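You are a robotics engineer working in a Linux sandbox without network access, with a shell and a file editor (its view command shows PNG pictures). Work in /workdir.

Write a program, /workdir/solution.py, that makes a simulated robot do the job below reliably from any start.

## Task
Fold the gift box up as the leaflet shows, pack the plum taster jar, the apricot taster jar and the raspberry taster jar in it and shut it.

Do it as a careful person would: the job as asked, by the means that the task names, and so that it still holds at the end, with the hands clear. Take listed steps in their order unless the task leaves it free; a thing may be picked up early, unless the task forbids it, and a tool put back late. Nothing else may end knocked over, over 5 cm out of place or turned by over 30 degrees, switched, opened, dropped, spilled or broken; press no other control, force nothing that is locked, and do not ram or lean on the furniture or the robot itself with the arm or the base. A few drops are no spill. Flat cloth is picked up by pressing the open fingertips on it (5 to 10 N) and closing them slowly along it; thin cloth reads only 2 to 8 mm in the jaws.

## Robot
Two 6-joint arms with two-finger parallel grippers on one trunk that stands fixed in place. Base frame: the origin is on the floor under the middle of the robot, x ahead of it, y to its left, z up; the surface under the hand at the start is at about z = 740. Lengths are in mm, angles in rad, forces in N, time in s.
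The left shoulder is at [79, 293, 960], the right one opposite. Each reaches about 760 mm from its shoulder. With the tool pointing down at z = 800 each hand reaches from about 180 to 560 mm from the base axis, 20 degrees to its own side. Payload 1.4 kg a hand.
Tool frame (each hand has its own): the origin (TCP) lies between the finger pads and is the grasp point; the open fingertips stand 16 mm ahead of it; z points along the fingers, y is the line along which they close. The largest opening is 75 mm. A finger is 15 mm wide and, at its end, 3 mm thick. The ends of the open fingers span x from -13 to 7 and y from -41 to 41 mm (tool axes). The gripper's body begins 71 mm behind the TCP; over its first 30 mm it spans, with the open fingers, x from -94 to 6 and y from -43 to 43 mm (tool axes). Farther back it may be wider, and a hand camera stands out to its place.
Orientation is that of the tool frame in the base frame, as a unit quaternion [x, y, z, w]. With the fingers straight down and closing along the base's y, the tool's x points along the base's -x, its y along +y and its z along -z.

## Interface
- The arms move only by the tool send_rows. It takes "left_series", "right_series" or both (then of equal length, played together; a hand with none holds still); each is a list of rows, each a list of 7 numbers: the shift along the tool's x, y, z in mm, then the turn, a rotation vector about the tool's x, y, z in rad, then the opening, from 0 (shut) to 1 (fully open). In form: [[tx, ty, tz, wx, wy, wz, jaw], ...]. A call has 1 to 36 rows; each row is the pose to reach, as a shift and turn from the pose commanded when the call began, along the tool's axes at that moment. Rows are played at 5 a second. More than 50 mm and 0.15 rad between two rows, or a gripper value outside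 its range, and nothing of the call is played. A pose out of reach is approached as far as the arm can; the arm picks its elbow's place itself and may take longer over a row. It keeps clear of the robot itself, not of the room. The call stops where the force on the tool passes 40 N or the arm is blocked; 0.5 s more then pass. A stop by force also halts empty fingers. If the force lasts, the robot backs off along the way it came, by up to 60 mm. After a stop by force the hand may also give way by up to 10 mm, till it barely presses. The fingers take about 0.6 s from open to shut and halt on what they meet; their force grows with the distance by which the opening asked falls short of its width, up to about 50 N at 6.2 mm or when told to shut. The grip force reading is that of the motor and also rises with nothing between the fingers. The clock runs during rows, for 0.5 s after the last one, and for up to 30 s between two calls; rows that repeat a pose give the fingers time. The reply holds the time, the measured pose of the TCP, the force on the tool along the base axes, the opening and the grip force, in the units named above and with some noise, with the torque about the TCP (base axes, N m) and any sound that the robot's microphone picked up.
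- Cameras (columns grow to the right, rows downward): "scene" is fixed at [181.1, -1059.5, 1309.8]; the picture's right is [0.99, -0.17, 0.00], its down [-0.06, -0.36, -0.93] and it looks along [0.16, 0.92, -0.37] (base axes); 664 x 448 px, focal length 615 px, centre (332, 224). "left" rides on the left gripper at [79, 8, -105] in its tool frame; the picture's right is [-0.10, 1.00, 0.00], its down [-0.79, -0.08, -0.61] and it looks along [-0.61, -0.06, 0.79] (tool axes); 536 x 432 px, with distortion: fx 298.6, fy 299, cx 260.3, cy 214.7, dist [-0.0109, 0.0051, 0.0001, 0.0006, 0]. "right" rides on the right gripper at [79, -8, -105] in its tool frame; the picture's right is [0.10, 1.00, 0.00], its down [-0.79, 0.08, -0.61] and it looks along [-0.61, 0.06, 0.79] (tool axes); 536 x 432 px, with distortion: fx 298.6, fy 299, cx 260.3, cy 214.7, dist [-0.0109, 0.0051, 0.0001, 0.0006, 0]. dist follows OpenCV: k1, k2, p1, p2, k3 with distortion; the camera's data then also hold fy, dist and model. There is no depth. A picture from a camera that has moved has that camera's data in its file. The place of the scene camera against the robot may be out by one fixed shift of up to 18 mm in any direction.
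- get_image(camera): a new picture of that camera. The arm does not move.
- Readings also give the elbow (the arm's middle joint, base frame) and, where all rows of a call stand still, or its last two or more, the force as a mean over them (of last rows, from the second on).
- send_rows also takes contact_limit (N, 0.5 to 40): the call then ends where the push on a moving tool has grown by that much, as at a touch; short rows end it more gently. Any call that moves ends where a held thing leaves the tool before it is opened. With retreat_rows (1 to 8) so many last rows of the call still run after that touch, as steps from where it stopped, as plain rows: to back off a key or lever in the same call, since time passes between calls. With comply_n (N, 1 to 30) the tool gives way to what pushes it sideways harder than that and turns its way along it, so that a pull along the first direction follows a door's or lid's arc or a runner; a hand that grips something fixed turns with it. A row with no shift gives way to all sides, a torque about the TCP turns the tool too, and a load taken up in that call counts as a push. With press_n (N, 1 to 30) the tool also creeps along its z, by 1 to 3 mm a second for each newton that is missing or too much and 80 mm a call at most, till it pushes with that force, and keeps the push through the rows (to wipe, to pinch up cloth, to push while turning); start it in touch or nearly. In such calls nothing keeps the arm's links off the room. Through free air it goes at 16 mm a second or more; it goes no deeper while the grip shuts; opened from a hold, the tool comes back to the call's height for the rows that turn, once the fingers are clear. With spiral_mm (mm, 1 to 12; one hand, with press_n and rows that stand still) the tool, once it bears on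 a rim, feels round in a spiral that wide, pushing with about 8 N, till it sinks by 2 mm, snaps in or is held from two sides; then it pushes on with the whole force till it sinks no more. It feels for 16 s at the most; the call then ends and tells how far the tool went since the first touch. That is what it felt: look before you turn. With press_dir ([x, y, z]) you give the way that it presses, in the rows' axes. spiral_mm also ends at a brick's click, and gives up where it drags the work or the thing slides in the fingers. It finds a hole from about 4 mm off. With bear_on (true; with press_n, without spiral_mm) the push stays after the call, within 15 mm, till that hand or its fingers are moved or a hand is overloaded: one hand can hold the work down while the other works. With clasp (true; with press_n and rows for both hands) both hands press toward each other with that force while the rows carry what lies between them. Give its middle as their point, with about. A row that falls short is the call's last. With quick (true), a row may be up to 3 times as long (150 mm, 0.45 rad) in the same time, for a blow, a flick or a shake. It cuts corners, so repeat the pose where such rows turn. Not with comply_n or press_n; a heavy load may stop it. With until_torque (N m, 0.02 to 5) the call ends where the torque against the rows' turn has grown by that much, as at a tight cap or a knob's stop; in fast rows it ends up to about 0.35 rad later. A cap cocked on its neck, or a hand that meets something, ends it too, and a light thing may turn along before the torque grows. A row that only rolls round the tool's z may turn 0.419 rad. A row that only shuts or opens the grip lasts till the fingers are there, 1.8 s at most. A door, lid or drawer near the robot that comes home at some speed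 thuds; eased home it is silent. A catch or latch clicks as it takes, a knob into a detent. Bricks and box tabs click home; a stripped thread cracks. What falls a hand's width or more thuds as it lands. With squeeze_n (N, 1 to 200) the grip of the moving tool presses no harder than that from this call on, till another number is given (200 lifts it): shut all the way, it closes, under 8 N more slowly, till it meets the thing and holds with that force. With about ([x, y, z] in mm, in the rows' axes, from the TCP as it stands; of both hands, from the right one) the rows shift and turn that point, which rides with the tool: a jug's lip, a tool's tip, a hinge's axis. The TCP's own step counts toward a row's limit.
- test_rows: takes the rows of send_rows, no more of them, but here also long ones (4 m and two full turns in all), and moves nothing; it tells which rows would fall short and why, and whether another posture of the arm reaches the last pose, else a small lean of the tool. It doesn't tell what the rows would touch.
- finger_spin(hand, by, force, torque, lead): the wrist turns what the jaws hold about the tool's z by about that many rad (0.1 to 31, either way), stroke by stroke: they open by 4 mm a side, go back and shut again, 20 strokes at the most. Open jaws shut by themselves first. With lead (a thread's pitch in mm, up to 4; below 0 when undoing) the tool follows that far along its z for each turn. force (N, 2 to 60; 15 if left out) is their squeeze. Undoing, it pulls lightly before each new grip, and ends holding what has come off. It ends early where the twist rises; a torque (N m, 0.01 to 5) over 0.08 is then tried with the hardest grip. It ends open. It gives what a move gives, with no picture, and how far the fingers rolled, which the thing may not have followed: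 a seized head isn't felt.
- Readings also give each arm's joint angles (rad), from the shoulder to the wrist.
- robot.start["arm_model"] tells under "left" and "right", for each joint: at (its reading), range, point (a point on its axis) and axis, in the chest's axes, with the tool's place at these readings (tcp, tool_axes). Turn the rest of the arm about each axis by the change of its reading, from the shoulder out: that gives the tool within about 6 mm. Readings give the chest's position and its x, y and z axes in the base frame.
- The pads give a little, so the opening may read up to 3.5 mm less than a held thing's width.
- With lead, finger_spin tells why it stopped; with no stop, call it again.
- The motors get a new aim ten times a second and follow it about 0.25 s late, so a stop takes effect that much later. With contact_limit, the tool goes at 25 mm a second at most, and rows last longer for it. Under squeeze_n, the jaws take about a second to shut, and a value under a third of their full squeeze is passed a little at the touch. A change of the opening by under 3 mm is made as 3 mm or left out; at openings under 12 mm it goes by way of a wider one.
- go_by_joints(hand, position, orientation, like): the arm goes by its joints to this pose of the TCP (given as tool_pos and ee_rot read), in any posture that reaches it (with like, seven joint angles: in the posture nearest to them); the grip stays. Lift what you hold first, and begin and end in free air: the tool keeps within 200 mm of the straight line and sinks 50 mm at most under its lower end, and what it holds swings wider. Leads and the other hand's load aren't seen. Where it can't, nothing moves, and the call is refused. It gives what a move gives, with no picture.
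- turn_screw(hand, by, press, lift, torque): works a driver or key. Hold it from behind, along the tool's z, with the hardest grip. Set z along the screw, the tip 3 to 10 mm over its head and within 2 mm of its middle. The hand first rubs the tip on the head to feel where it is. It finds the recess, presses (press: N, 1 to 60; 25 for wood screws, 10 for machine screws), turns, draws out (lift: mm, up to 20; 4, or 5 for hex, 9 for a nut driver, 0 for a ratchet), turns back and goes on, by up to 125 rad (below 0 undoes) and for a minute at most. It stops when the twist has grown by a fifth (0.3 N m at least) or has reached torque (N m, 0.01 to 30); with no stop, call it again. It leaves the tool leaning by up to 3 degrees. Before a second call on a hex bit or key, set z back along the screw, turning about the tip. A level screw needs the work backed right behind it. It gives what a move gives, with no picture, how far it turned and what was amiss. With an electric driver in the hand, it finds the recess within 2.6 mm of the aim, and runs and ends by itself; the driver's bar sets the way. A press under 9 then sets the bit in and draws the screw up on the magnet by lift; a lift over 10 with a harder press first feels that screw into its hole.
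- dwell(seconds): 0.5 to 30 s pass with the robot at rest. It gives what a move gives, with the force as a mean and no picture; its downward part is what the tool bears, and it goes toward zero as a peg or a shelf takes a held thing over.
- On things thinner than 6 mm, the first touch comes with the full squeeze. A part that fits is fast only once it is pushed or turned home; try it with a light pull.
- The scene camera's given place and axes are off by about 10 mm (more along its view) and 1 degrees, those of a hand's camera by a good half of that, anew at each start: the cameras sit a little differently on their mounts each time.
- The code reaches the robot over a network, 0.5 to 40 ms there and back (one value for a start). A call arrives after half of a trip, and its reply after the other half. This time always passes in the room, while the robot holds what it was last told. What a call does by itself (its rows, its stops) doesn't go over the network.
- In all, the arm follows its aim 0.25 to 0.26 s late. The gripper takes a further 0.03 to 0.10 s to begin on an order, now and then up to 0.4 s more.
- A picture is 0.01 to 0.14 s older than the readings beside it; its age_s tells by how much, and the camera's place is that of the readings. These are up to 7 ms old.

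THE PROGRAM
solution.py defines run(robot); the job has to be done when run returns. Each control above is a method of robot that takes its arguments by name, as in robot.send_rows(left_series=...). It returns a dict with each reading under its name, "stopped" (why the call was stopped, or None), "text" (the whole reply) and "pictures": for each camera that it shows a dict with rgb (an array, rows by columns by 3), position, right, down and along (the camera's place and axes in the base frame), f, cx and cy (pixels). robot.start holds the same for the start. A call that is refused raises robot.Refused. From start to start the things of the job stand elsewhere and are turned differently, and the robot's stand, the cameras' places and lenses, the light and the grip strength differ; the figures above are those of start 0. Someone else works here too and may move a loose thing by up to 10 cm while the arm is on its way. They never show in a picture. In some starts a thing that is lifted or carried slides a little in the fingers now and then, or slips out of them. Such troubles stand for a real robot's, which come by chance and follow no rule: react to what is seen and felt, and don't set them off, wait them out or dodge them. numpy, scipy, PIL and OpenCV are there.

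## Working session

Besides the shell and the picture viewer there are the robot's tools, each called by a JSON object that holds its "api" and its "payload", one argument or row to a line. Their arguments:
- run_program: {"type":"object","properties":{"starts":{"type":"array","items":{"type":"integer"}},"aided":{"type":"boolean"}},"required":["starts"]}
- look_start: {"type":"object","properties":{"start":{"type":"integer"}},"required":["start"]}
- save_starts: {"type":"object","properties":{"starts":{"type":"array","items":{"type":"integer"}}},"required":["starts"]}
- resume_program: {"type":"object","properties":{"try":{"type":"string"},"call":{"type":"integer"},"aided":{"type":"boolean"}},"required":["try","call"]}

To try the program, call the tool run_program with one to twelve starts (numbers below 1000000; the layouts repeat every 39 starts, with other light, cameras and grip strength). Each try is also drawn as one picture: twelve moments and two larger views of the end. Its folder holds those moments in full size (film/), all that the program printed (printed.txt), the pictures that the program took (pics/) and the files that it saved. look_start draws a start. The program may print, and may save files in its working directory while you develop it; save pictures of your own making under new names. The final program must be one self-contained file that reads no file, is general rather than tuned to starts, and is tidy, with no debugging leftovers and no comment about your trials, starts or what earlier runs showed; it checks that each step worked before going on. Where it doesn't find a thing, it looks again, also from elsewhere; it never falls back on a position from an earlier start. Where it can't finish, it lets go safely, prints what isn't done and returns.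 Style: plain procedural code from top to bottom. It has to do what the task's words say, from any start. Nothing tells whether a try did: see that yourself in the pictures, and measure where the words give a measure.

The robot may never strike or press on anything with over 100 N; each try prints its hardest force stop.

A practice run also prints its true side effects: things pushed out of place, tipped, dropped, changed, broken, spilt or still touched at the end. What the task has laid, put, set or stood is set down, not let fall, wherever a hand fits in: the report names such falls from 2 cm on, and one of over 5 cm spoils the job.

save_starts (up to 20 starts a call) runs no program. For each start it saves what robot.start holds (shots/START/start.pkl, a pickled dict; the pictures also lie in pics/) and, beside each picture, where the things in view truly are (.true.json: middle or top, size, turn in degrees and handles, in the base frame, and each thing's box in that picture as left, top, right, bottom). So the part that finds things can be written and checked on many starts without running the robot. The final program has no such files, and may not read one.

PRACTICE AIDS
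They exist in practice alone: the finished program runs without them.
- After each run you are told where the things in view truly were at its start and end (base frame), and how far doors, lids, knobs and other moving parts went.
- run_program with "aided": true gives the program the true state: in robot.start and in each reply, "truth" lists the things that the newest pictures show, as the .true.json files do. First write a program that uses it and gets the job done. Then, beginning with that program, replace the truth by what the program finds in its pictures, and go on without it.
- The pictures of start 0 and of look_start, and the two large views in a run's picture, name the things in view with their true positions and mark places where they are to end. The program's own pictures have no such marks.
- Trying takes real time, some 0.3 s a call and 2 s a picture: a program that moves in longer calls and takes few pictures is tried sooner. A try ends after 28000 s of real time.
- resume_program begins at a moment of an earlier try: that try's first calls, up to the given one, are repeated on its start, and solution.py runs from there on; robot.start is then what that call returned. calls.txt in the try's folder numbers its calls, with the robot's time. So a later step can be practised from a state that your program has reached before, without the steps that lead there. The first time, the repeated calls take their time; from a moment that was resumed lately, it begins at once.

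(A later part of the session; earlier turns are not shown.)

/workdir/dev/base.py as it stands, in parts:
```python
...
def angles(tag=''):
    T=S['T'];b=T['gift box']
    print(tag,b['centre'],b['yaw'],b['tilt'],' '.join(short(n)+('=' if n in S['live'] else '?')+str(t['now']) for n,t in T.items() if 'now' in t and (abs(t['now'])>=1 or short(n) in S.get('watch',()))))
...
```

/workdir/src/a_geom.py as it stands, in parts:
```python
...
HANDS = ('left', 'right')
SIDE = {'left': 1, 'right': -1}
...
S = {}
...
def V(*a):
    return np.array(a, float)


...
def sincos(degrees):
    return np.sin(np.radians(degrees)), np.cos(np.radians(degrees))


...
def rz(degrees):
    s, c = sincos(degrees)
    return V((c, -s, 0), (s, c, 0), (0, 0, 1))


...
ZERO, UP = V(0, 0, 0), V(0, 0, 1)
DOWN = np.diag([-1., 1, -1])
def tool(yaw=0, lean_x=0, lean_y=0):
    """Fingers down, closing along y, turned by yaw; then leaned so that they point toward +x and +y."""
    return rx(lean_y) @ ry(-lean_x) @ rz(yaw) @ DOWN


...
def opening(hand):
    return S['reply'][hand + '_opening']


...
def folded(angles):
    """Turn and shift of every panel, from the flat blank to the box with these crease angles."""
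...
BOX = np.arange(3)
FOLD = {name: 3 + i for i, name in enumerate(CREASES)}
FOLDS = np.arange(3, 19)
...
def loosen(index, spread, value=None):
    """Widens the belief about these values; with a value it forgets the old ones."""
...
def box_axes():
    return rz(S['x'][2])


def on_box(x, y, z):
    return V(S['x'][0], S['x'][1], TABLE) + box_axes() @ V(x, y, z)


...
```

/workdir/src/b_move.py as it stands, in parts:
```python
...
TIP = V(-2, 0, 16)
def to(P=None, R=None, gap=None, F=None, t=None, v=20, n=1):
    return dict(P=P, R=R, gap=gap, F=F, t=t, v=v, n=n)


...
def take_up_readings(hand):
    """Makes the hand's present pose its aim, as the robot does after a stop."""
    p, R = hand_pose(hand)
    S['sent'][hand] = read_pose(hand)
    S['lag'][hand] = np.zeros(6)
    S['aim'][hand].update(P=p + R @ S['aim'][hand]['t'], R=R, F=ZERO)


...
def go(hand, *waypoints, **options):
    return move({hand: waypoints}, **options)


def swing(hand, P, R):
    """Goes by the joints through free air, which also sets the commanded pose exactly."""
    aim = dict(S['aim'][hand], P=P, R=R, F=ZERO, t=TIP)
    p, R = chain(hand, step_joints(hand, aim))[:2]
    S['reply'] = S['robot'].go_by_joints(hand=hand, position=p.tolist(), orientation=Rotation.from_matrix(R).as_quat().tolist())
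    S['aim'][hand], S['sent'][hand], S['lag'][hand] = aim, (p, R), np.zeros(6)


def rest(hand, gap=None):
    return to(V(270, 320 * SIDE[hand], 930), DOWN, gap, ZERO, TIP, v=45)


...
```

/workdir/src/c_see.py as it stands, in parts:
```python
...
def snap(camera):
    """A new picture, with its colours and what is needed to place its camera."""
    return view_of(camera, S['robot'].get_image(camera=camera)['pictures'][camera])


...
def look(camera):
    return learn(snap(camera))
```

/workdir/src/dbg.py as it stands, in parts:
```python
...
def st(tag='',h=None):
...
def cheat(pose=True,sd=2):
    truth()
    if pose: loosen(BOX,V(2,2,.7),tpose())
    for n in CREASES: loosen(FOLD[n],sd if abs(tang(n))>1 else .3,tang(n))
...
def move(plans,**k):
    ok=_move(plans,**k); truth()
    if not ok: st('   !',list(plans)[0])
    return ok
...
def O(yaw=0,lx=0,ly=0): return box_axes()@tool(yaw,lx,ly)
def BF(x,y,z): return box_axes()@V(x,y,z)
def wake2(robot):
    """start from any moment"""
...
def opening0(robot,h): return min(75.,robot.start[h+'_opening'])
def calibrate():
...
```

{"api": "resume_program", "payload": {
  "try": "021_start10",
  "call": 33,
  "aided": true
}}

```text
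start 10: the program ran to its end; ended at 127 s after 37 calls; force stops 0; side effects: none; picture: runs/026_start10/film.png
truly, at the start (base frame, mm): gift box middle [369.0, -13.0, 741.0], turned -93.0 degrees; plum taster jar middle [291.0, 211.0, 758.0], turned 40.0 degrees; gift box inside top [373.0, -13.0, 743.0], turned -93.0 degrees; apricot taster jar middle [475.0, 266.0, 758.0], turned 54.0 degrees; raspberry taster jar middle [398.0, -356.0, 758.0], turned 122.0 degrees; gift box right wall top middle [360.0, -169.0, 741.0], turned to 0.0 degrees (shut 90.0, open 0.0); gift box right inner wall middle [358.0, -199.0, 741.0], turned to 0.0 degrees (shut 90.0, open 0.0); gift box left inner wall middle [381.0, 174.0, 741.0], turned to 0.0 degrees (shut 90.0, open 0.0); gift box right outer wall middle [362.0, -138.0, 741.0], turned to -0.0 degrees (shut 90.0, open 0.0); gift box left wall top middle [379.0, 144.0, 741.0], turned to 0.0 degrees (shut 90.0, open 0.0); gift box left outer wall middle [377.0, 113.0, 741.0], turned to -0.0 degrees (shut 90.0, open 0.0); gift box right front ear middle [282.0, -126.0, 741.0], turned to -0.0 degrees (shut 90.0, open 0.0); gift box left front ear middle [297.0, 111.0, 741.0], turned to -0.0 degrees (shut 90.0, open 0.0); gift box right back ear middle [442.0, -136.0, 741.0], turned to 0.0 degrees (shut 90.0, open 0.0); gift box left back ear middle [457.0, 101.0, 741.0], turned to 0.0 degrees (shut 90.0, open 0.0); gift box right lid wing middle [525.0, -129.0, 741.0], turned to 0.0 degrees (shut 90.0, open 0.0)
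truly, at the end (base frame, mm): gift box middle [388.0, -51.0, 742.0], turned -6.0 degrees; plum taster jar middle [340.0, 496.0, 758.0], turned 40.0 degrees; gift box inside top [389.0, -47.0, 743.0], turned -6.0 degrees; apricot taster jar middle [341.0, 400.0, 758.0], turned 54.0 degrees; raspberry taster jar middle [398.0, -356.0, 758.0], turned 122.0 degrees; gift box left front ear middle [263.0, -119.0, 745.0], turned to 0.2 degrees (shut 90.0, open 0.0); gift box tuck flap middle [411.0, 186.0, 741.0], turned to 0.0 degrees (shut 90.0, open 0.0); gift box left lid wing middle [297.0, 121.0, 742.0], turned to 0.2 degrees (shut 90.0, open 0.0); gift box front wall middle [381.0, -132.0, 745.0], turned to 8.0 degrees (shut 90.0, open 0.0); gift box lid middle [404.0, 110.0, 742.0], turned to 0.0 degrees (shut 90.0, open 0.0); gift box left outer wall middle [263.0, -39.0, 742.0], turned to 0.2 degrees (shut 90.0, open 0.0); gift box left wall top middle [232.0, -36.0, 742.0], turned to 0.0 degrees (shut 90.0, open 0.0); gift box left back ear middle [278.0, 40.0, 742.0], turned to 0.2 degrees (shut 90.0, open 0.0); gift box right front ear middle [499.0, -142.0, 745.0], turned to 0.1 degrees (shut 90.0, open 0.0); gift box left inner wall middle [202.0, -33.0, 742.0], turned to 0.0 degrees (shut 90.0, open 0.0); gift box back wall middle [396.0, 30.0, 742.0], turned to -0.0 degrees (shut 90.0, open 0.0)
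truly, parts that move: gift box right wall top turns from 90 (shut) to 0 (open) degrees: 0 at the start, 0 to 0.7 on the way, 0.4 at the end; gift box right inner wall turns from 90 (shut) to 0 (open) degrees: 0 at the start, 0 to 0 on the way, -0 at the end; gift box left inner wall turns from 90 (shut) to 0 (open) degrees: 0 at the start, 0 to 0 on the way, 0 at the end; gift box right outer wall turns from 90 (shut) to 0 (open) degrees: -0 at the start, -0 to 0.1 on the way, 0 at the end; gift box left wall top turns from 90 (shut) to 0 (open) degrees: 0 at the start, 0 to 0 on the way, 0 at the end; gift box left outer wall turns from 90 (shut) to 0 (open) degrees: -0 at the start, -0 to 0.7 on the way, 0.2 at the end; gift box right front ear turns from 90 (shut) to 0 (open) degrees: -0 at the start, -0 to 0.1 on the way, 0.1 at the end; gift box left front ear turns from 90 (shut) to 0 (open) degrees: -0 at the start, -0 to 0.2 on the way, 0.2 at the end
87 cal 123 tip[26.7 66.2 67.5] err[-1.7  3.5 -2.5] rot[0.1 0.3 0.5] op75.0 box[388. -59.  -5.] t0 de[-0.  -0.2  0.1] 
103 cal 123 tip[32.  17.3 69.2] err[ 0.5 -4.8 -0.8] rot[-1.   0.3 -0.2] op75.0 box[388. -59.  -5.] t0 de[0.2 0.4 0.4] 
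109 hover tip[-28.2 -48.2  25.1] err[-3.2 -1.2  0.1] rot[-0.2  0.  -0.4] op72.1 box[388. -59.  -5.] t0 de[0.  0.4 0.3] 
111 down tip[-29.9 -48.6  -1.5] err[-4.9 -1.6 -4.5] rot[-1.3  2.2  0.6] op71.6 box[387. -59.  -5.] t0 de[1.  0.4 0.3] 
113 shut tip[-29.3 -49.7  -1. ] err[-4.3 -2.7 -4. ] rot[-1.3  1.5  0.5] op58.1 box[387. -61.  -4.] t0 de[ 1.   2.4 -0.7] 
114 roll10 tip[-28.6 -47.4  -1.1] err[-3.6 -0.4 -4.1] rot[-0.3  0.8  0.2] op57.8 box[387. -61.  -4.] t0 de[ 1.   2.4 -0.7] front=14(0)
116 roll25 tip[-31.7 -41.2  -6.1] err[-6.7  5.8 -9.1] rot[0.9 1.5 0.3] op37.1 box[387. -60.  -5.] t0 de[1.  1.4 0.3] front=8(0)
119    ! tip[-31.  -36.  -16.5] err[0. 0. 0.] rot[0. 0. 0.] op0.0 box[386. -60.  -5.] t0 de[2.  1.4 0.3] front=8(0) STOP stopped in row 4 (left hand): the arm was blocked (hand on s
119 roll50 tip[-31.  -36.  -16.5] err[0. 0. 0.] rot[0. 0. 0.] op0.0 box[386. -60.  -5.] t0 de[2.  1.4 0.3] front=8(0) STOP stopped in row 4 (left hand): the arm was blocked (hand on s
124 free tip[-28.1 -44.  110.2] err[-3.1  3.  -9.8] rot[ 2.5  1.6 -0. ] op75.0 box[388. -51.  -6.] t0 de[ 0.  -7.6  1.3] front=8(0)
127 end box[388. -51.  -6.] t0 de[ 0.  -7.6  1.3] front=8(0)
```

```bash
cd /workdir
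cat > src/x1.py <<'EOF'
def pad(gap,side): return TIP+V(0,side*gap/2,0)
def edge_lift(h,x,y0,L,d,top=35,a=9,N=24,f=17,lx=15):
    """crease at y0, flap extends L toward d*y"""
    g0=min(75,L+a+10); g1=L+a
    A=lambda z=3:on_box(x,y0-d*a,z)
    go(h,to(A(70),O(0,lx,-d*3),g0,ZERO,pad(g0,-d),v=45),to(A(25))); look(h)
    go(h,to(A(10),O(0,lx,-d*4.5)),to(A(),v=4),to(F=-N*UP)); st('down',h)
    go(h,to(A(),gap=0,t=pad(g1,-d),n=3),to(n=3),squeeze_n=f); st('shut',h)
    g=opening(h)-4; S['aim'][h]['gap']=g
    go(h,to(A(),O(0,lx,d*top))); st('rolled',h)
    go(h,to(gap=g+8,n=2),to(F=ZERO),to(A(60)),squeeze_n=200); go(h,to(A(120),O(0,lx+10,0),v=40)); st('free',h)
def hold(h,P,R,N=15):
    go(h,to(P+70*UP,R,0,ZERO,TIP,v=45),to(P+10*UP,v=20),to(P,v=5),to(F=-N*UP))
def arc(C,d,a,r,M=0):
    s,c=sincos(a); n=-s*d+c*UP
    return dict(P=on_box(*(C+r*(c*d+s*UP)-1.5*n)),F=box_axes()@n*M/r)
def job(robot):
    wake2(robot); calibrate()
    edge_lift('left',-25,-54,54.7,-1,lx=18)
    cheat(0); loosen(BOX,V(5,5,2)); look('left')
    hold('left',on_box(-25,15,3),O(0,10,-30)); st('hold','left')
    h='right'; C=V(35,-54,1.5); d=V(0,-1,0); g=24
    go(h,to(on_box(35,-125,60),O(0,0,45),g,ZERO,pad(g,-1),v=45),to(on_box(35,-122,15))); look(h)
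    go(h,to(on_box(35,-120,2),v=5),to(on_box(35,-103,2),v=5)); st('under',h)
    go(h,*[to(**arc(C,d,a,r,190)) for a,r in ((8,47),(16,45),(24,44),(32,43),(40,42),(50,42))]); st('50',h); snap('left')
    a0=50
    for a1 in (90,120,140,155,170):
        go(h,*[to(**arc(C,d,a,42,190)) for a in np.arange(a0+5,a1+1,5)[::-1][::2][::-1]]); st(f'{a1}',h)
        a0=int(a1*.6-25); go(h,to(F=ZERO),*[to(**arc(C,d,a,42)) for a in np.linspace(a1-10,a0,5)]); st('  back',h)
    snap('scene')
    go(h,to(on_box(35,-130,90)),rest(h)); go('left',to(F=ZERO),to(on_box(-25,15,120)),rest('left')); snap('scene'); st('end')
EOF
./mk2 dbg x1; python3 dry2.py 10 388 -59 -5
```

```text
   !! [('job', 655), ('edge_lift', 642), ('<lambda>', 572)] {'left lim': 0.07}  array([-1. ,  1.2,  0.6,  1.2,  0.3,  0.9])
   !! [('job', 655), ('edge_lift', 646), ('<lambda>', 572)] {'left body': 7.4} 
   !! [('job', 655), ('edge_lift', 647), ('<lambda>', 572)] {'left body': 7.4} 
time 85
```

{"api": "resume_program", "payload": {
  "try": "021_start10",
  "call": 33,
  "aided": true
}}

```text
start 10: the program ran to its end; ended at 157 s after 53 calls; force stops 0; side effects: none; picture: runs/027_start10/film.png
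truly, at the start (base frame, mm): gift box middle [369.0, -13.0, 741.0], turned -93.0 degrees; plum taster jar middle [291.0, 211.0, 758.0], turned 40.0 degrees; gift box inside top [373.0, -13.0, 743.0], turned -93.0 degrees; apricot taster jar middle [475.0, 266.0, 758.0], turned 54.0 degrees; raspberry taster jar middle [398.0, -356.0, 758.0], turned 122.0 degrees; gift box right wall top middle [360.0, -169.0, 741.0], turned to 0.0 degrees (shut 90.0, open 0.0); gift box right inner wall middle [358.0, -199.0, 741.0], turned to 0.0 degrees (shut 90.0, open 0.0); gift box left inner wall middle [381.0, 174.0, 741.0], turned to 0.0 degrees (shut 90.0, open 0.0); gift box right outer wall middle [362.0, -138.0, 741.0], turned to -0.0 degrees (shut 90.0, open 0.0); gift box left wall top middle [379.0, 144.0, 741.0], turned to 0.0 degrees (shut 90.0, open 0.0); gift box left outer wall middle [377.0, 113.0, 741.0], turned to -0.0 degrees (shut 90.0, open 0.0); gift box right front ear middle [282.0, -126.0, 741.0], turned to -0.0 degrees (shut 90.0, open 0.0); gift box left front ear middle [297.0, 111.0, 741.0], turned to -0.0 degrees (shut 90.0, open 0.0); gift box right back ear middle [442.0, -136.0, 741.0], turned to 0.0 degrees (shut 90.0, open 0.0); gift box left back ear middle [457.0, 101.0, 741.0], turned to 0.0 degrees (shut 90.0, open 0.0); gift box right lid wing middle [525.0, -129.0, 741.0], turned to 0.0 degrees (shut 90.0, open 0.0)
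truly, at the end (base frame, mm): gift box middle [390.0, -60.0, 742.0], turned -2.0 degrees; plum taster jar middle [340.0, 496.0, 758.0], turned 40.0 degrees; gift box inside top [390.0, -56.0, 743.0], turned -2.0 degrees; apricot taster jar middle [341.0, 400.0, 758.0], turned 54.0 degrees; raspberry taster jar middle [398.0, -356.0, 758.0], turned 122.0 degrees; gift box left front ear middle [269.0, -118.0, 767.0], turned to -3.1 degrees (shut 90.0, open 0.0); gift box tuck flap middle [397.0, 177.0, 742.0], turned to -0.0 degrees (shut 90.0, open 0.0); gift box front wall middle [388.0, -120.0, 768.0], turned to 77.6 degrees (shut 90.0, open 0.0); gift box left lid wing middle [287.0, 105.0, 742.0], turned to 0.1 degrees (shut 90.0, open 0.0); gift box lid middle [394.0, 101.0, 742.0], turned to -0.2 degrees (shut 90.0, open 0.0); gift box left outer wall middle [264.0, -57.0, 742.0], turned to 0.0 degrees (shut 90.0, open 0.0); gift box left wall top middle [233.0, -56.0, 742.0], turned to 0.0 degrees (shut 90.0, open 0.0); gift box left inner wall middle [202.0, -55.0, 742.0], turned to 0.0 degrees (shut 90.0, open 0.0); gift box right front ear middle [506.0, -125.0, 767.0], turned to -3.1 degrees (shut 90.0, open 0.0); gift box left back ear middle [273.0, 23.0, 742.0], turned to 0.2 degrees (shut 90.0, open 0.0); gift box right lid wing middle [501.0, 99.0, 742.0], turned to 0.2 degrees (shut 90.0, open 0.0)
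truly, parts that move: gift box right wall top turns from 90 (shut) to 0 (open) degrees: 0 at the start, 0 to 0.7 on the way, 0.5 at the end; gift box right inner wall turns from 90 (shut) to 0 (open) degrees: 0 at the start, 0 to 0 on the way, -0 at the end; gift box left inner wall turns from 90 (shut) to 0 (open) degrees: 0 at the start, 0 to 0 on the way, 0 at the end; gift box right outer wall turns from 90 (shut) to 0 (open) degrees: -0 at the start, -0 to 0.4 on the way, 0.1 at the end; gift box left wall top turns from 90 (shut) to 0 (open) degrees: 0 at the start, 0 to 0 on the way, 0 at the end; gift box left outer wall turns from 90 (shut) to 0 (open) degrees: -0 at the start, -0 to 0.4 on the way, 0 at the end; gift box right front ear turns from 90 (shut) to 0 (open) degrees: -0 at the start, -12.3 to 0.1 on the way, -3.1 at the end; gift box left front ear turns from 90 (shut) to 0 (open) degrees: -0 at the start, -12.3 to 0.3 on the way, -3.1 at the end
 
113 shut tip[-33.1 -49.6  -2.4] err[-8.1 -4.6 -5.4] rot[-2.2  3.2  1.1] op61.4 box[387. -62.  -4.] t0 de[ 1.   3.3 -0.7] 
115    ! tip[-29.4 -49.9   1.9] err[0. 0. 0.] rot[0. 0. 0.] op56.8 box[387. -64.  -4.] t0 de[ 1.   5.3 -0.7] front=15(0) STOP stopped in row 6 (left hand): the arm was blocked (hand on s
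115 rolled tip[-29.4 -49.9   1.9] err[0. 0. 0.] rot[0. 0. 0.] op56.8 box[387. -64.  -4.] t0 de[ 1.   5.3 -0.7] front=15(0) STOP stopped in row 6 (left hand): the arm was blocked (hand on s
118 free tip[-27.4 -42.  112.5] err[-2.4  3.  -7.5] rot[2.  1.5 0. ] op65.6 box[387. -63.  -4.] t0 de[ 1.   4.3 -0.7] front=15(0)
122 hold tip[-35.6  25.8  -2.4] err[-10.6  10.8  -5.4] rot[2.5 2.4 0.5] op0.0 box[387. -64.  -4.] t0 de[ 0.6  0.9 -0.4] front=15
127 under tip[  33.  -102.1    3.3] err[-2.   0.9  1.3] rot[0.5 0.3 0.4] op23.8 box[387. -64.  -4.] t0 de[ 0.4  0.7 -0.4] front=15
129 50 tip[ 35.9 -81.7  32.4] err[ 0.9  0.4 -0.3] rot[ 0.6 -0.3  0. ] op24.3 box[388. -62.  -3.] t0 de[-0.6 -1.3 -1.4] front=45(14)
130 90 tip[ 37.8 -57.7  41.4] err[ 2.8 -2.2 -2.1] rot[-0.4 -0.5 -0.1] op24.1 box[389. -60.  -2.] t0 de[-1.6 -3.3 -2.4] front=75(14)
132   back tip[ 33.4 -91.1  18.4] err[-1.6  0.3 -2.2] rot[-0.2  0.   0.2] op23.8 box[389. -60.  -2.] t0 de[-1.6 -3.3 -2.4] front=36(14)
134 120 tip[ 32.1 -34.6  38.9] err[-2.9  0.4 -0.1] rot[0.2 0.5 0.5] op24.0 box[389. -60.  -2.] t0 de[-1.6 -3.3 -2.4] front=109(14)
136   back tip[ 33.3 -84.9  30.8] err[-1.7 -1.2 -0.4] rot[-0.1  0.2  0. ] op23.8 box[389. -60.  -2.] t0 de[-1.6 -3.3 -2.4] front=54(14)
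139 140 tip[ 33.1 -21.7  33.8] err[-1.9  2.6  2.6] rot[0.6 0.3 0.3] op23.8 box[389. -60.  -2.] t0 de[-1.6 -3.3 -2.4] front=128(14)
141   back tip[ 33.6 -77.3  36.9] err[-1.4 -0.4  0.1] rot[ 0.1 -0.1  0.1] op23.8 box[389. -60.  -2.] t0 de[-1.6 -3.3 -2.4] front=65(14)
144 155 tip[ 32.9 -15.6  29. ] err[-2.1  1.3  7.8] rot[1.  1.  0.2] op23.6 box[389. -60.  -2.] t0 de[-1.6 -3.3 -2.4] front=138(14) lfe=-5(0) rfe=-5(0)
146   back tip[ 30.3 -72.4  39. ] err[-4.7 -1.3 -0.9] rot[0.3 0.7 0.2] op23.8 box[389. -60.  -2.] t0 de[-1.6 -3.3 -2.4] front=72(14)
148 170 tip[ 32.8 -14.3  25.6] err[-2.2 -1.  13.9] rot[ 1.4  2.  -0.4] op23.5 box[389. -60.  -2.] t0 de[-1.6 -3.3 -2.4] front=141(14) lfe=-12(0) rfe=-12(0)
150   back tip[ 33.  -64.9  41. ] err[-2.   0.1 -1.1] rot[0.5 0.4 0.1] op23.8 box[389. -60.  -2.] t0 de[-1.6 -3.3 -2.4] front=78(14) lfe=-3(0) rfe=-3(0)
157 end box[390. -60.  -2.] t0 de[-2.6 -3.3 -2.4] front=78(14) lfe=-3(0) rfe=-3(0)
```

```bash
cd /workdir
cat >> src/dbg.py <<'EOF'
import base64,zlib
def save():
    pickle.dump(LOG,open('log.pkl','wb'))
    pickle.dump((S['x'],S['cov'],S['mount']),open('belief.pkl','wb'))
def wake3(robot,home=True):
    S.update(robot=robot,reply=robot.start,sent={},lag={},aim={h:dict(gap=opening0(robot,h),t=TIP) for h in HANDS})
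    S['x'],S['cov'],S['mount']=pickle.loads(zlib.decompress(base64.b64decode(BELIEF)))
    for h in HANDS: take_up_readings(h)
    for h in HANDS:
        w=rest(h) if home else S['aim'][h]; swing(h,w['P'],w['R'])
    snap('scene'); cheat()
EOF
cat > belief.sh <<'EOF'
#!/bin/bash
# dev only: inline the belief of a run
python3 - "$1" <<'P'
import sys,pickle,base64,zlib,os,glob
d=glob.glob(f'/workdir/runs/{sys.argv[1]}_*')[0]
open('/workdir/src/bel.py','w').write("BELIEF=%r\n"%base64.b64encode(zlib.compress(open(d+'/belief.pkl','rb').read())))
P
EOF
chmod +x belief.sh
cat > src/prim.py <<'EOF'
def pad(gap,side): return TIP+V(0,side*gap/2,0)
def hold(h,P,R,N=15,up=70):
    go(h,to(P+up*UP,R,0,ZERO,TIP,v=45),to(P+10*UP,v=20),to(P-4*UP,v=5),to(),to(F=-N*UP))
def unhold(h,up=90):
    go(h,to(F=ZERO),to(S['aim'][h]['P']+up*UP,v=30))
def arc(C,d,a,r,M=0,n0=UP):
    s,c=sincos(a); n=-s*d+c*n0
    return dict(P=on_box(*(C+r*(c*d+s*n0)-1.5*n)),F=box_axes()@n*M/r)
EOF
cat > src/x2.py <<'EOF'
def job(robot):
    wake2(robot); calibrate()
    hold('right',on_box(20,10,3),O(0,5,25)); st('hold','right')
    h='left'; x=-10; C=V(x,54,1.5); d=V(0,1,0); g=24
    go(h,to(on_box(x,278,60),O(0,5,-8),g,ZERO,pad(g,1),v=45),to(on_box(x,274,15))); look(h)
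    go(h,to(on_box(x,274,-1.5),v=5),to(on_box(x,263,-1.5),v=4),to(F=BF(0,-4,0),n=2)); st('touch',h)
    go(h,to(on_box(x,263,25),O(0,5,-30),v=4)); st('lift',h)
    go(h,to(on_box(x,240,40),O(0,5,-45),F=BF(0,0,1))); st('under',h)
    go(h,*[to(**arc(C,d,a,r,190)) for a,r in ((20,170),(30,150),(40,130),(50,110),(60,90),(70,75),(80,65),(90,60))]); st('90',h); snap('scene')
    go(h,*[to(**arc(C,d,a,r,190)) for a,r in ((100,55),(108,52))]); st('108',h); snap('scene')
    go('right',to(F=ZERO),to(on_box(20,-15,40),O(0,5,40)),to(on_box(20,-90,100)),to(on_box(20,-160,120),v=35)); st('unheld',h)
    go(h,*[to(**arc(C,d,a,48,210)) for a in (116,124,132,140,148,153)]); st('153',h); snap('scene')
    go(h,to(F=ZERO),*[to(**arc(C,d,a,48)) for a in np.linspace(140,60,7)],to(on_box(x,200,90))); st('back',h)
    move({h:[rest(h)] for h in HANDS}); snap('scene'); st('end')
EOF
./mk2 dbg prim x2; python3 dry2.py 10 390 -60 -2; tail -3 runs/027_start10/calls.txt
```

```text
   !! [('job', 666), ('<lambda>', 572)] {'gap': 7.83} (22, 12)
time 61
84 153.1 s send_rows
85 157.4 s send_rows
86 157.4 s get_image
```

{"api": "resume_program", "payload": {
  "try": "027_start10",
  "call": 85,
  "aided": true
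}}

```text
start 10: the program ran to its end; ended at 219 s after 41 calls; force stops 0; side effects: none; picture: runs/028_start10/film.png
truly, at the start (base frame, mm): gift box middle [369.0, -13.0, 741.0], turned -93.0 degrees; plum taster jar middle [291.0, 211.0, 758.0], turned 40.0 degrees; gift box inside top [373.0, -13.0, 743.0], turned -93.0 degrees; apricot taster jar middle [475.0, 266.0, 758.0], turned 54.0 degrees; raspberry taster jar middle [398.0, -356.0, 758.0], turned 122.0 degrees; gift box right wall top middle [360.0, -169.0, 741.0], turned to 0.0 degrees (shut 90.0, open 0.0); gift box right inner wall middle [358.0, -199.0, 741.0], turned to 0.0 degrees (shut 90.0, open 0.0); gift box left inner wall middle [381.0, 174.0, 741.0], turned to 0.0 degrees (shut 90.0, open 0.0); gift box right outer wall middle [362.0, -138.0, 741.0], turned to -0.0 degrees (shut 90.0, open 0.0); gift box left wall top middle [379.0, 144.0, 741.0], turned to 0.0 degrees (shut 90.0, open 0.0); gift box left outer wall middle [377.0, 113.0, 741.0], turned to -0.0 degrees (shut 90.0, open 0.0); gift box right front ear middle [282.0, -126.0, 741.0], turned to -0.0 degrees (shut 90.0, open 0.0); gift box left front ear middle [297.0, 111.0, 741.0], turned to -0.0 degrees (shut 90.0, open 0.0); gift box right back ear middle [442.0, -136.0, 741.0], turned to 0.0 degrees (shut 90.0, open 0.0); gift box left back ear middle [457.0, 101.0, 741.0], turned to 0.0 degrees (shut 90.0, open 0.0); gift box right lid wing middle [525.0, -129.0, 741.0], turned to 0.0 degrees (shut 90.0, open 0.0)
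truly, at the end (base frame, mm): gift box middle [389.0, -62.0, 742.0], turned -2.0 degrees; plum taster jar middle [340.0, 496.0, 758.0], turned 40.0 degrees; gift box inside top [390.0, -58.0, 743.0], turned -2.0 degrees; apricot taster jar middle [341.0, 400.0, 758.0], turned 54.0 degrees; raspberry taster jar middle [398.0, -356.0, 758.0], turned 122.0 degrees; gift box left front ear middle [269.0, -119.0, 767.0], turned to -3.1 degrees (shut 90.0, open 0.0); gift box tuck flap middle [396.0, 176.0, 742.0], turned to 1.2 degrees (shut 90.0, open 0.0); gift box front wall middle [388.0, -122.0, 768.0], turned to 77.4 degrees (shut 90.0, open 0.0); gift box left lid wing middle [287.0, 104.0, 742.0], turned to 0.1 degrees (shut 90.0, open 0.0); gift box lid middle [394.0, 100.0, 742.0], turned to -0.2 degrees (shut 90.0, open 0.0); gift box left outer wall middle [263.0, -58.0, 742.0], turned to 0.3 degrees (shut 90.0, open 0.0); gift box left wall top middle [233.0, -57.0, 742.0], turned to 0.0 degrees (shut 90.0, open 0.0); gift box left inner wall middle [202.0, -56.0, 742.0], turned to 0.0 degrees (shut 90.0, open 0.0); gift box right front ear middle [506.0, -126.0, 767.0], turned to -3.1 degrees (shut 90.0, open 0.0); gift box left back ear middle [273.0, 22.0, 742.0], turned to 0.2 degrees (shut 90.0, open 0.0); gift box right lid wing middle [501.0, 97.0, 742.0], turned to 0.2 degrees (shut 90.0, open 0.0)
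truly, parts that move: gift box right wall top turns from 90 (shut) to 0 (open) degrees: 0 at the start, 0 to 0.7 on the way, 0.4 at the end; gift box right inner wall turns from 90 (shut) to 0 (open) degrees: 0 at the start, 0 to 0 on the way, -0 at the end; gift box left inner wall turns from 90 (shut) to 0 (open) degrees: 0 at the start, 0 to 0 on the way, 0 at the end; gift box right outer wall turns from 90 (shut) to 0 (open) degrees: -0 at the start, -0 to 0.4 on the way, 0.1 at the end; gift box left wall top turns from 90 (shut) to 0 (open) degrees: 0 at the start, 0 to 0 on the way, 0 at the end; gift box left outer wall turns from 90 (shut) to 0 (open) degrees: -0 at the start, -0 to 0.4 on the way, 0.3 at the end; gift box right front ear turns from 90 (shut) to 0 (open) degrees: -0 at the start, -12.3 to 0.1 on the way, -3.1 at the end; gift box left front ear turns from 90 (shut) to 0 (open) degrees: -0 at the start, -12.3 to 0.3 on the way, -3.1 at the end
174 cal 121 tip[28.3 66.  67.4] err[-1.1  4.7 -2.6] rot[0.4 0.2 0.6] op75.0 box[390. -60.  -2.] t0 de[-0.  -0.3  0.1] front=78 lfe?-3 rfe=-3
189 cal 138 tip[28.9 15.6 68.7] err[-1.8 -5.1 -1.3] rot[-0.5  0.4 -0.4] op74.8 box[390. -60.  -2.] t0 de[0.1 0.3 0.3] front=78 lfe=-3 rfe=-3
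196 hold tip[15.1  8.7 -3.6] err[-4.9 -1.3 -2.6] rot[-0.5  1.  -0.1] op0.0 box[390. -60.  -2.] t0 de[-0.1  0.2  0.3] front=78 lfe=-3 rfe=-3
200 touch tip[ -9.5 261.5  -0.3] err[ 0.5 -1.5  1.2] rot[ 0. -0. -0.] op24.5 box[389. -60.  -2.] t0 de[0.9 0.2 0.2] front=78 lfe=-3 rfe=-3
202 lift tip[ -9.7 261.3  23.2] err[ 0.3 -1.7 -1.8] rot[ 0.  -0.4 -0.2] op24.5 box[389. -60.  -2.] t0 de[0.9 0.2 0.2] front=78 back=4(-0) lid=3(-0) lfe=-3 rfe=-3
204 under tip[ -9.4 259.9  31.2] err[ 0.6 19.9 -8.8] rot[ 4.9 -0.1  1.1] op24.5 box[389. -60.  -2.] t0 de[0.9 0.2 0.2] front=78 back=4(-0) lid=5(-0) lfe=-3 rfe=-3
207 90 tip[-11.5  42.3  71.3] err[ -1.5 -13.2   9.8] rot[-2.7 -1.1 -1.5] op24.1 box[389. -62.  -2.] t0 de[0.9 2.2 0.2] front=77 lfe=-3 rfe=-3
208 108 tip[-12.3  28.9  57. ] err[ -2.3 -10.4   5.6] rot[-1.7 -0.5 -1.4] op24.1 box[389. -62.  -2.] t0 de[0.9 2.2 0.2] front=77 lfe=-3 rfe=-3
211 unheld tip[-12.2  28.8  57.1] err[ -2.2 -10.5   5.7] rot[-1.7 -0.5 -1.4] op24.1 box[389. -62.  -2.] t0 de[0.9 2.2 0.2] front=77 lfe=-3 rfe=-3
213 153 tip[-18.   16.1  12.4] err[ -8.    4.2 -12.3] rot[ 1.7  1.  -0.3] op24.1 box[389. -62.  -2.] t0 de[0.9 2.2 0.2] front=77 lfe=-3 rfe=-3
217 back tip[-10.8 202.   86.9] err[-0.8  2.  -3.1] rot[0.1 0.3 0.2] op24.1 box[389. -62.  -2.] t0 de[0.9 2.2 0.2] front=77 lfe=-3 rfe=-3
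219 end box[389. -62.  -2.] t0 de[0.9 2.2 0.2] front=77 lfe=-3 rfe=-3
```

```bash
cd /workdir; ./belief.sh 028; cat > src/x2.py <<'EOF'
def edge_at(angles,name,p):
    a=S['x'][FOLDS].copy()
    for k,v in angles.items(): a[FOLD[k]-3]=v
    R,t=folded(a)[name]; return R@p+t
def job(robot):
    wake3(robot)
    hold('right',on_box(20,10,3),O(0,5,25)); st('hold','right')
    h='left'; x=-10; C=V(x,54,1.5); d=V(0,1,0); g=24
    go(h,to(on_box(x,278,60),O(0,5,-6),g,ZERO,pad(g,1),v=45),to(on_box(x,274,15))); look(h)
    w=[]
    for a in (1,3,6,10,14,18,22,26):
        b=min(a*.8,7); s,c=sincos(a+b)
        w.append(to(on_box(*edge_at(dict(back=a,lid=b,tuck=b/3),'tuck',V(x,263,0))),O(0,5,-6+a+b),F=BF(0,-c,-s)*3+BF(0,-s,c)*min(a/8,1),v=30))
    go(h,to(on_box(x,274,-1.5),v=5),to(on_box(x,263,-1.5),v=4),to(F=BF(0,-3.5,0),n=2),*w); st('lift',h)
    go(h,to(S['aim'][h]['P']+BF(0,30,0),F=ZERO),to(on_box(x,290,60),O(0,5,-30))); st('let',h)
    go(h,to(on_box(x,278,15),O(0,5,-45)),to(on_box(x,275,2),v=5),to(on_box(x,255,2),v=5),to(on_box(x,240,20))); st('under',h)
    go(h,*[to(**arc(C,d,a,r,190)) for a,r in ((15,175),(22,160),(30,145),(40,130),(50,110),(60,90),(70,75),(80,65),(90,60))]); st('90',h); snap('scene')
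    go(h,*[to(**arc(C,d,a,r,190)) for a,r in ((100,55),(108,52))]); st('108',h); snap('scene')
    go('right',to(F=ZERO),to(on_box(20,-15,40),O(0,5,40)),to(on_box(20,-90,100)),to(on_box(20,-160,120),v=35)); st('unheld',h)
    go(h,*[to(**arc(C,d,a,48,210)) for a in (116,124,132,140,148,153)]); st('153',h); snap('scene')
    go(h,to(F=ZERO),*[to(**arc(C,d,a,48)) for a in np.linspace(140,60,7)],to(on_box(x,200,90))); st('back',h)
    move({h:[rest(h)] for h in HANDS}); snap('scene'); st('end')
EOF
./mk2 dbg bel prim x2; python3 dry2.py 10 390 -60 -2
```

```text
   !! [('job', 674), ('<lambda>', 572)] {'gap': 6.04} (17, 12)
   !! [('job', 675), ('<lambda>', 572)] {'gap': -3.84} (17, 12)
time 35
```

{"api": "resume_program", "payload": {
  "try": "027_start10",
  "call": 85,
  "aided": true
}}

```text
start 10: the program ran to its end; ended at 191 s after 19 calls; force stops 0; side effects: none; picture: runs/029_start10/film.png
truly, at the start (base frame, mm): gift box middle [369.0, -13.0, 741.0], turned -93.0 degrees; plum taster jar middle [291.0, 211.0, 758.0], turned 40.0 degrees; gift box inside top [373.0, -13.0, 743.0], turned -93.0 degrees; apricot taster jar middle [475.0, 266.0, 758.0], turned 54.0 degrees; raspberry taster jar middle [398.0, -356.0, 758.0], turned 122.0 degrees; gift box right wall top middle [360.0, -169.0, 741.0], turned to 0.0 degrees (shut 90.0, open 0.0); gift box right inner wall middle [358.0, -199.0, 741.0], turned to 0.0 degrees (shut 90.0, open 0.0); gift box left inner wall middle [381.0, 174.0, 741.0], turned to 0.0 degrees (shut 90.0, open 0.0); gift box right outer wall middle [362.0, -138.0, 741.0], turned to -0.0 degrees (shut 90.0, open 0.0); gift box left wall top middle [379.0, 144.0, 741.0], turned to 0.0 degrees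 (shut 90.0, open 0.0); gift box left outer wall middle [377.0, 113.0, 741.0], turned to -0.0 degrees (shut 90.0, open 0.0); gift box right front ear middle [282.0, -126.0, 741.0], turned to -0.0 degrees (shut 90.0, open 0.0); gift box left front ear middle [297.0, 111.0, 741.0], turned to -0.0 degrees (shut 90.0, open 0.0); gift box right back ear middle [442.0, -136.0, 741.0], turned to 0.0 degrees (shut 90.0, open 0.0); gift box left back ear middle [457.0, 101.0, 741.0], turned to 0.0 degrees (shut 90.0, open 0.0); gift box right lid wing middle [525.0, -129.0, 741.0], turned to 0.0 degrees (shut 90.0, open 0.0)
truly, at the end (base frame, mm): gift box middle [388.0, -160.0, 741.0], turned -4.0 degrees; plum taster jar middle [340.0, 496.0, 758.0], turned 40.0 degrees; gift box inside top [388.0, -156.0, 743.0], turned -4.0 degrees; apricot taster jar middle [341.0, 400.0, 758.0], turned 54.0 degrees; raspberry taster jar middle [398.0, -356.0, 758.0], turned 122.0 degrees; gift box left front ear middle [265.0, -213.0, 767.0], turned to -3.1 degrees (shut 90.0, open 0.0); gift box front wall middle [383.0, -221.0, 768.0], turned to 76.1 degrees (shut 90.0, open 0.0); gift box left outer wall middle [262.0, -151.0, 742.0], turned to 0.5 degrees (shut 90.0, open 0.0); gift box left wall top middle [231.0, -149.0, 742.0], turned to -0.1 degrees (shut 90.0, open 0.0); gift box left inner wall middle [201.0, -147.0, 742.0], turned to -0.1 degrees (shut 90.0, open 0.0); gift box right front ear middle [502.0, -230.0, 767.0], turned to -3.1 degrees (shut 90.0, open 0.0); gift box left back ear middle [275.0, -72.0, 745.0], turned to 0.5 degrees (shut 90.0, open 0.0); gift box tuck flap middle [402.0, 44.0, 833.0], turned to -15.8 degrees (shut 90.0, open 0.0); gift box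 back wall middle [393.0, -79.0, 745.0], turned to 6.4 degrees (shut 90.0, open 0.0); gift box left lid wing middle [291.0, -7.0, 785.0], turned to 0.2 degrees (shut 90.0, open 0.0); gift box right outer wall middle [513.0, -169.0, 742.0], turned to 0.3 degrees (shut 90.0, open 0.0)
truly, parts that move: gift box right wall top turns from 90 (shut) to 0 (open) degrees: 0 at the start, 0 to 0.5 on the way, 0.1 at the end; gift box right inner wall turns from 90 (shut) to 0 (open) degrees: 0 at the start, 0 to 0 on the way, -0 at the end; gift box left inner wall turns from 90 (shut) to 0 (open) degrees: 0 at the start, -0.1 to 0 on the way, -0.1 at the end; gift box right outer wall turns from 90 (shut) to 0 (open) degrees: -0 at the start, -0 to 0.8 on the way, 0.3 at the end; gift box left wall top turns from 90 (shut) to 0 (open) degrees: 0 at the start, -0.1 to 0 on the way, -0.1 at the end; gift box left outer wall turns from 90 (shut) to 0 (open) degrees: -0 at the start, -0 to 0.7 on the way, 0.5 at the end; gift box right front ear turns from 90 (shut) to 0 (open) degrees: -0 at the start, -3.1 to -0 on the way, -3.1 at the end; gift box left front ear turns from 90 (shut) to 0 (open) degrees: -0 at the start, -3.1 to -0 on the way, -3.1 at the end
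163 hold tip[15.8  8.9 -3.6] err[-4.2 -1.1 -2.6] rot[-0.3  0.9 -0.3] op0.0 box[390. -60.  -2.] t0 de[0. 0. 0.] front=78 lfe=-3 rfe=-3
169 lift tip[ -6.9 213.2 103. ] err[  3.1 -19.1  -6.9] rot[-4.4 -1.3  0.2] op24.0 box[389. -60.  -2.] t0 de[ 0.7 -0.2  0.2] front=78 lfe=-3 rfe=-3
172 let tip[-12.8 290.7  58.8] err[-2.8  0.7 -1.2] rot[0.1 0.5 0.1] op24.0 box[389. -60.  -2.] t0 de[ 0.7 -0.2  0.2] front=78 lfe=-3 rfe=-3
175 under tip[ -9.3 250.6  12.7] err[ 0.7 10.6 -7.3] rot[ 2.8 -0.3  0.8] op24.1 box[389. -60.  -2.] t0 de[ 0.7 -0.2  0.2] front=78 back=4(-0) lid=4(-0) lfe=-3 rfe=-3
179 90 tip[-8.9 86.5 68.4] err[ 1.1 31.   6.9] rot[4.5 0.7 1.4] op27.0 box[392. -74.   1.] t0 de[-2.3 13.8 -2.8] front=77 lid=95(-0) tuck=-42(0) lfe?-3 rfe=-3
180 108 tip[-9.  75.8 67. ] err[ 1.  36.5 15.6] rot[5.2 1.6 2.2] op28.4 box[395. -79.   3.] t0 de[-5.3 18.8 -4.8] front=77 lid=99(-0) tuck=-45(0) lfe=-3 rfe=-3
182    ! tip[16.7 -9.6 24.5] err[0. 0. 0.] rot[0. 0. 0.] op0.0 box[ 400. -186.    4.] t0 de[-10.3 125.8  -5.8] front=76 back=6(-0) lid=54(-0) tuck=-18(0) lfe?-3 rfe=-3 STOP stopped in row 7 (left hand): the held thing left the tool; 
182 unheld tip[-9.1 28.6 60. ] err[0. 0. 0.] rot[0. 0. 0.] op23.5 box[ 400. -186.    4.] t0 de[-10.3 125.8  -5.8] front=76 back=6(-0) lid=54(-0) tuck=-18(0) lfe?-3 rfe=-3 STOP stopped in row 7 (left hand): the held thing left the tool; 
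184 153 tip[-4.5 14.9 46. ] err[ 5.5  3.  21.4] rot[-2.3 -0.1 -0.7] op23.8 box[ 408. -204.    5.] t7 de[-18.3 143.8  -6.8] front=76 back=6(-0) lid=55(-0) tuck=-18(0) lfe?-3 rfe=-3
188 back tip[ -9.4 201.1  87.2] err[ 0.6  1.1 -2.8] rot[0.3 0.  0.3] op23.5 box[ 388. -160.   -4.] t0 de[ 1.7 99.8  2.2] front=76 back=6(-0) lid=38(-0) tuck=-16(0) lfe?-3 rfe=-3
191 end box[ 388. -160.   -4.] t0 de[ 1.7 99.8  2.2] front=76 back=6(-0) lid?38(-0) tuck=-16(0) lfe=-3 rfe=-3
```

```bash
cd /workdir
cat > src/d_fold.py <<'EOF'


# ---------------------------------------------------------------- folding
# The work frame is the box's own, turned by quarter turns to lie nearest to the base frame. Its flaps then point
# to the left and right, and each is worked by the hand of its side. `out` counts toward that hand's side.

def work_axes():
    return rz((S['x'][2] + 45) % 90 - 45)


def spot(hand, ahead, out, z):
    return on_box(0, 0, 0) + work_axes() @ V(ahead, out * SIDE[hand], z)


def push(hand, ahead, out, up):
    return work_axes() @ V(ahead, out * SIDE[hand], up)


def leaning(hand, pitch, inward, yaw=0):
    """The fingers point ahead by `pitch` and toward the other hand's side by `inward`."""
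    return work_axes() @ tool(yaw * SIDE[hand], pitch, -inward * SIDE[hand])


def outer_tip(hand, gap):
    return TIP + V(0, SIDE[hand] * gap / 2, 0)


def inner_tip(hand, gap):
    return TIP - V(0, SIDE[hand] * gap / 2, 0)


def touch_down(P, force):
    return [to(P + 10 * UP), to(P - 3 * UP, v=4.5), to(), to(F=-force * UP)]


def hold(hand, ahead, out, R, force=14, z=3):
    P = spot(hand, ahead, out, z)
    return go(hand, to(P + 80 * UP, R, 0, ZERO, TIP, v=45), *touch_down(P, force))


def let_go(hand):
    go(hand, to(F=ZERO), to(S['aim'][hand]['P'] + 90 * UP, v=30), rest(hand))


def arc(hand, ahead, crease, angle, radius, moment=0, z=1.5):
    """The waypoint on the underside of a flap that stands at this angle, pushing with the crease's moment."""
    s, c = sincos(angle)
    return dict(P=spot(hand, ahead, crease + radius * c + 1.5 * s, z + radius * s - 1.5 * c),
                F=push(hand, 0, -s, c) * moment / radius)


def prise(hand, ahead, crease, length, pitch=15):
    """Bends a flat flap up a little: one finger pins the card by its crease, the other grips its edge and rolls."""
    grip = length + 8
    wide = min(75, grip + 11)
    go(hand, to(spot(hand, ahead, crease - 8, 70), leaning(hand, pitch, 4), wide, ZERO, inner_tip(hand, wide), v=45),
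       to(spot(hand, ahead, crease - 8, 28)), to())
    look(hand)
    pin = spot(hand, ahead, crease - 8, 3)
    go(hand, *touch_down(pin, 20)); st('down', hand)
    go(hand, to(pin - 3 * UP, gap=0, t=inner_tip(hand, grip), n=3), to(n=3), squeeze_n=16); st('shut', hand)
    held = S['aim'][hand]['gap'] = max(opening(hand) - 4, 0)
    go(hand, to(R=leaning(hand, pitch, -30), F=-16 * UP)); st('rolled', hand)
    go(hand, to(gap=min(75, held + 10), n=2), to(F=ZERO), to(pin + 40 * UP), squeeze_n=200)
    go(hand, to(spot(hand, ahead, crease + length + 20, 70), leaning(hand, 5, 45), 40, t=outer_tip(hand, 40), v=35), to())


def wedge(hand, ahead, edge):
    return [to(spot(hand, ahead, edge + 14, 14), leaning(hand, 5, 45), 40, ZERO, outer_tip(hand, 40)),
            to(spot(hand, ahead, edge + 10, 1.5), v=5), to(spot(hand, ahead, edge - 8, 1.5), v=5)]
EOF
cat > src/x3.py <<'EOF'
def lk(h,names,guess,sd=8,box=3):
    loosen(BOX,V(box,box,box/2))
    for n,g in zip(names,guess): loosen(FOLD[n],sd,g)
    n=look(h); st(f'look {n}')
def job(robot):
    wake3(robot)
    F,B='right','left'
    prise(F,-22,54,54.7); lk(F,['front'],[8]); go(F,rest(F))
    prise(B,-10,213.7,50.3); lk(B,['tuck'],[8])
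    hold(F,20,35,leaning(F,5,50)); st('hold',F)
    x=-10
    go(B,*wedge(B,x,263)); st('under',B)
    go(B,*[to(**arc(B,x,54,a,r,190),v=30) for a,r in ((2,201),(5,200),(10,199),(16,198),(24,196),(32,194))]); st('32',B)
    go(B,*[to(**arc(B,x,54,a,r,190),v=30) for a,r in ((40,191),(50,188),(60,185),(70,185),(80,185),(90,185),(100,185),(108,185))]); st('108',B); snap('scene')
    go(B,to(F=ZERO),*[to(**arc(B,x,54,a,185),v=40) for a in (90,70,50,40)],to(spot(B,x,250,110),leaning(B,5,65),0,t=TIP,v=40)); lk(B,['back','lid','tuck'],[50,2,10])
    go(B,to(spot(B,x,125,35),v=30)); st('near',B)
    go(B,*[to(**arc(B,x,54,a,52,200*min(1,(a-40)/50)),R=leaning(B,5,65-(a-50)*.3)) for a in range(50,121,10)]); st('120',B); snap('scene')
    go(B,*[to(**arc(B,x,54,a,52,210),R=leaning(B,5,65-(a-50)*.3)) for a in (130,140,147)],to(n=3)); st('147',B); snap('scene')
    go(B,to(F=ZERO),*[to(**arc(B,x,54,a,52),R=leaning(B,5,65-(a-50)*.3)) for a in range(130,59,-14)],to(spot(B,x,220,80),v=35)); lk(B,['back','lid','tuck'],[75,2,10])
    move({F:[to(F=ZERO),to(spot(F,20,60,70),v=30),rest(F)],B:[rest(B)]})
    hold(B,-35,5,leaning(B,12,5)); st('hold',B)
    x=40
    go(F,to(spot(F,x,130,70),leaning(F,5,45),40,ZERO,outer_tip(F,40),v=45),*wedge(F,x,108)); st('under',F)
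    go(F,*[to(**arc(F,x,54,a,r,195)) for a,r in [(8,47),(16,45),(24,44),(32,43)]+[(a,42) for a in range(40,161,10)]],to(n=3)); st('160',F); snap('scene')
    go(F,to(F=ZERO),*[to(**arc(F,x,54,a,42)) for a in range(140,59,-16)],to(spot(F,x,150,80),v=35)); lk(F,['front'],[75])
    move({B:[to(F=ZERO),to(spot(B,-35,-10,120),v=30),to(spot(B,-35,0,230),leaning(B,30,0),v=40),to(V(270,320,990),DOWN,v=45),rest(B)],F:[rest(F)]}); snap('scene'); st('end')
EOF
./mk2 d_fold dbg bel x3; python3 dry2.py 10 388 -59 -5
```

```text
   !! [('job', 726), ('prise', 614), ('<lambda>', 642)] {'right body': 7.23} 
   !! [('job', 726), ('prise', 615), ('<lambda>', 642)] {'right body': 11.82} 
   !! [('job', 742), ('<lambda>', 642)] {'gap': -25.56} (5, 12)
   !! [('job', 743), ('<lambda>', 642)] {'gap': -19.61} (5, 12)
time 80
```

```bash
cd /workdir; python3 -c "
import pickle,numpy as np
np.set_printoptions(precision=0,suppress=True)
fi,js,X=pickle.load(open('dev/spheres.pkl','rb'))
for i in range(len(X)): print(i,fi[i],js[i],X[i])"
```

```text
0 0 0 [ 1. -5.  3. 47.]
1 0 0 [-93.  12.  10.  52.]
2 0 0 [-234.  -18.   -6.   71.]
3 1 0 [10.  3. -6. 34.]
4 1 0 [66. -2. 18. 32.]
5 1 0 [70. -3. -9. 29.]
6 1 0 [ 0.  5. 52. 51.]
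7 2 0 [ -7. -26. -35.   6.]
8 2 0 [  7.  -5. -64.   7.]
9 3 0 [-98.  -8. -94.   6.]
10 3 0 [-86. -57. -63.  11.]
11 3 0 [ 19.  55. -74.  17.]
12 3 0 [  3. -54. -61.  12.]
13 3 0 [-43.  59. -82.   9.]
14 3 0 [-49. -71. -61.   1.]
15 3 0 [  99.    2. -115.    4.]
16 3 0 [  74.    3. -122.   13.]
17 3 1 [13. 11. 13.  8.]
18 3 -1 [ 4. 40.  4.  9.]
19 3 1 [-15. -18. -32.   6.]
20 3 -1 [-16. -26. -35.   2.]
21 3 1 [-27.  14. -18.  11.]
22 3 -1 [-39.  -6. -17.   4.]
23 3 1 [-94.  19. -58.   7.]
24 3 -1 [-104.  -19.  -58.    2.]
```

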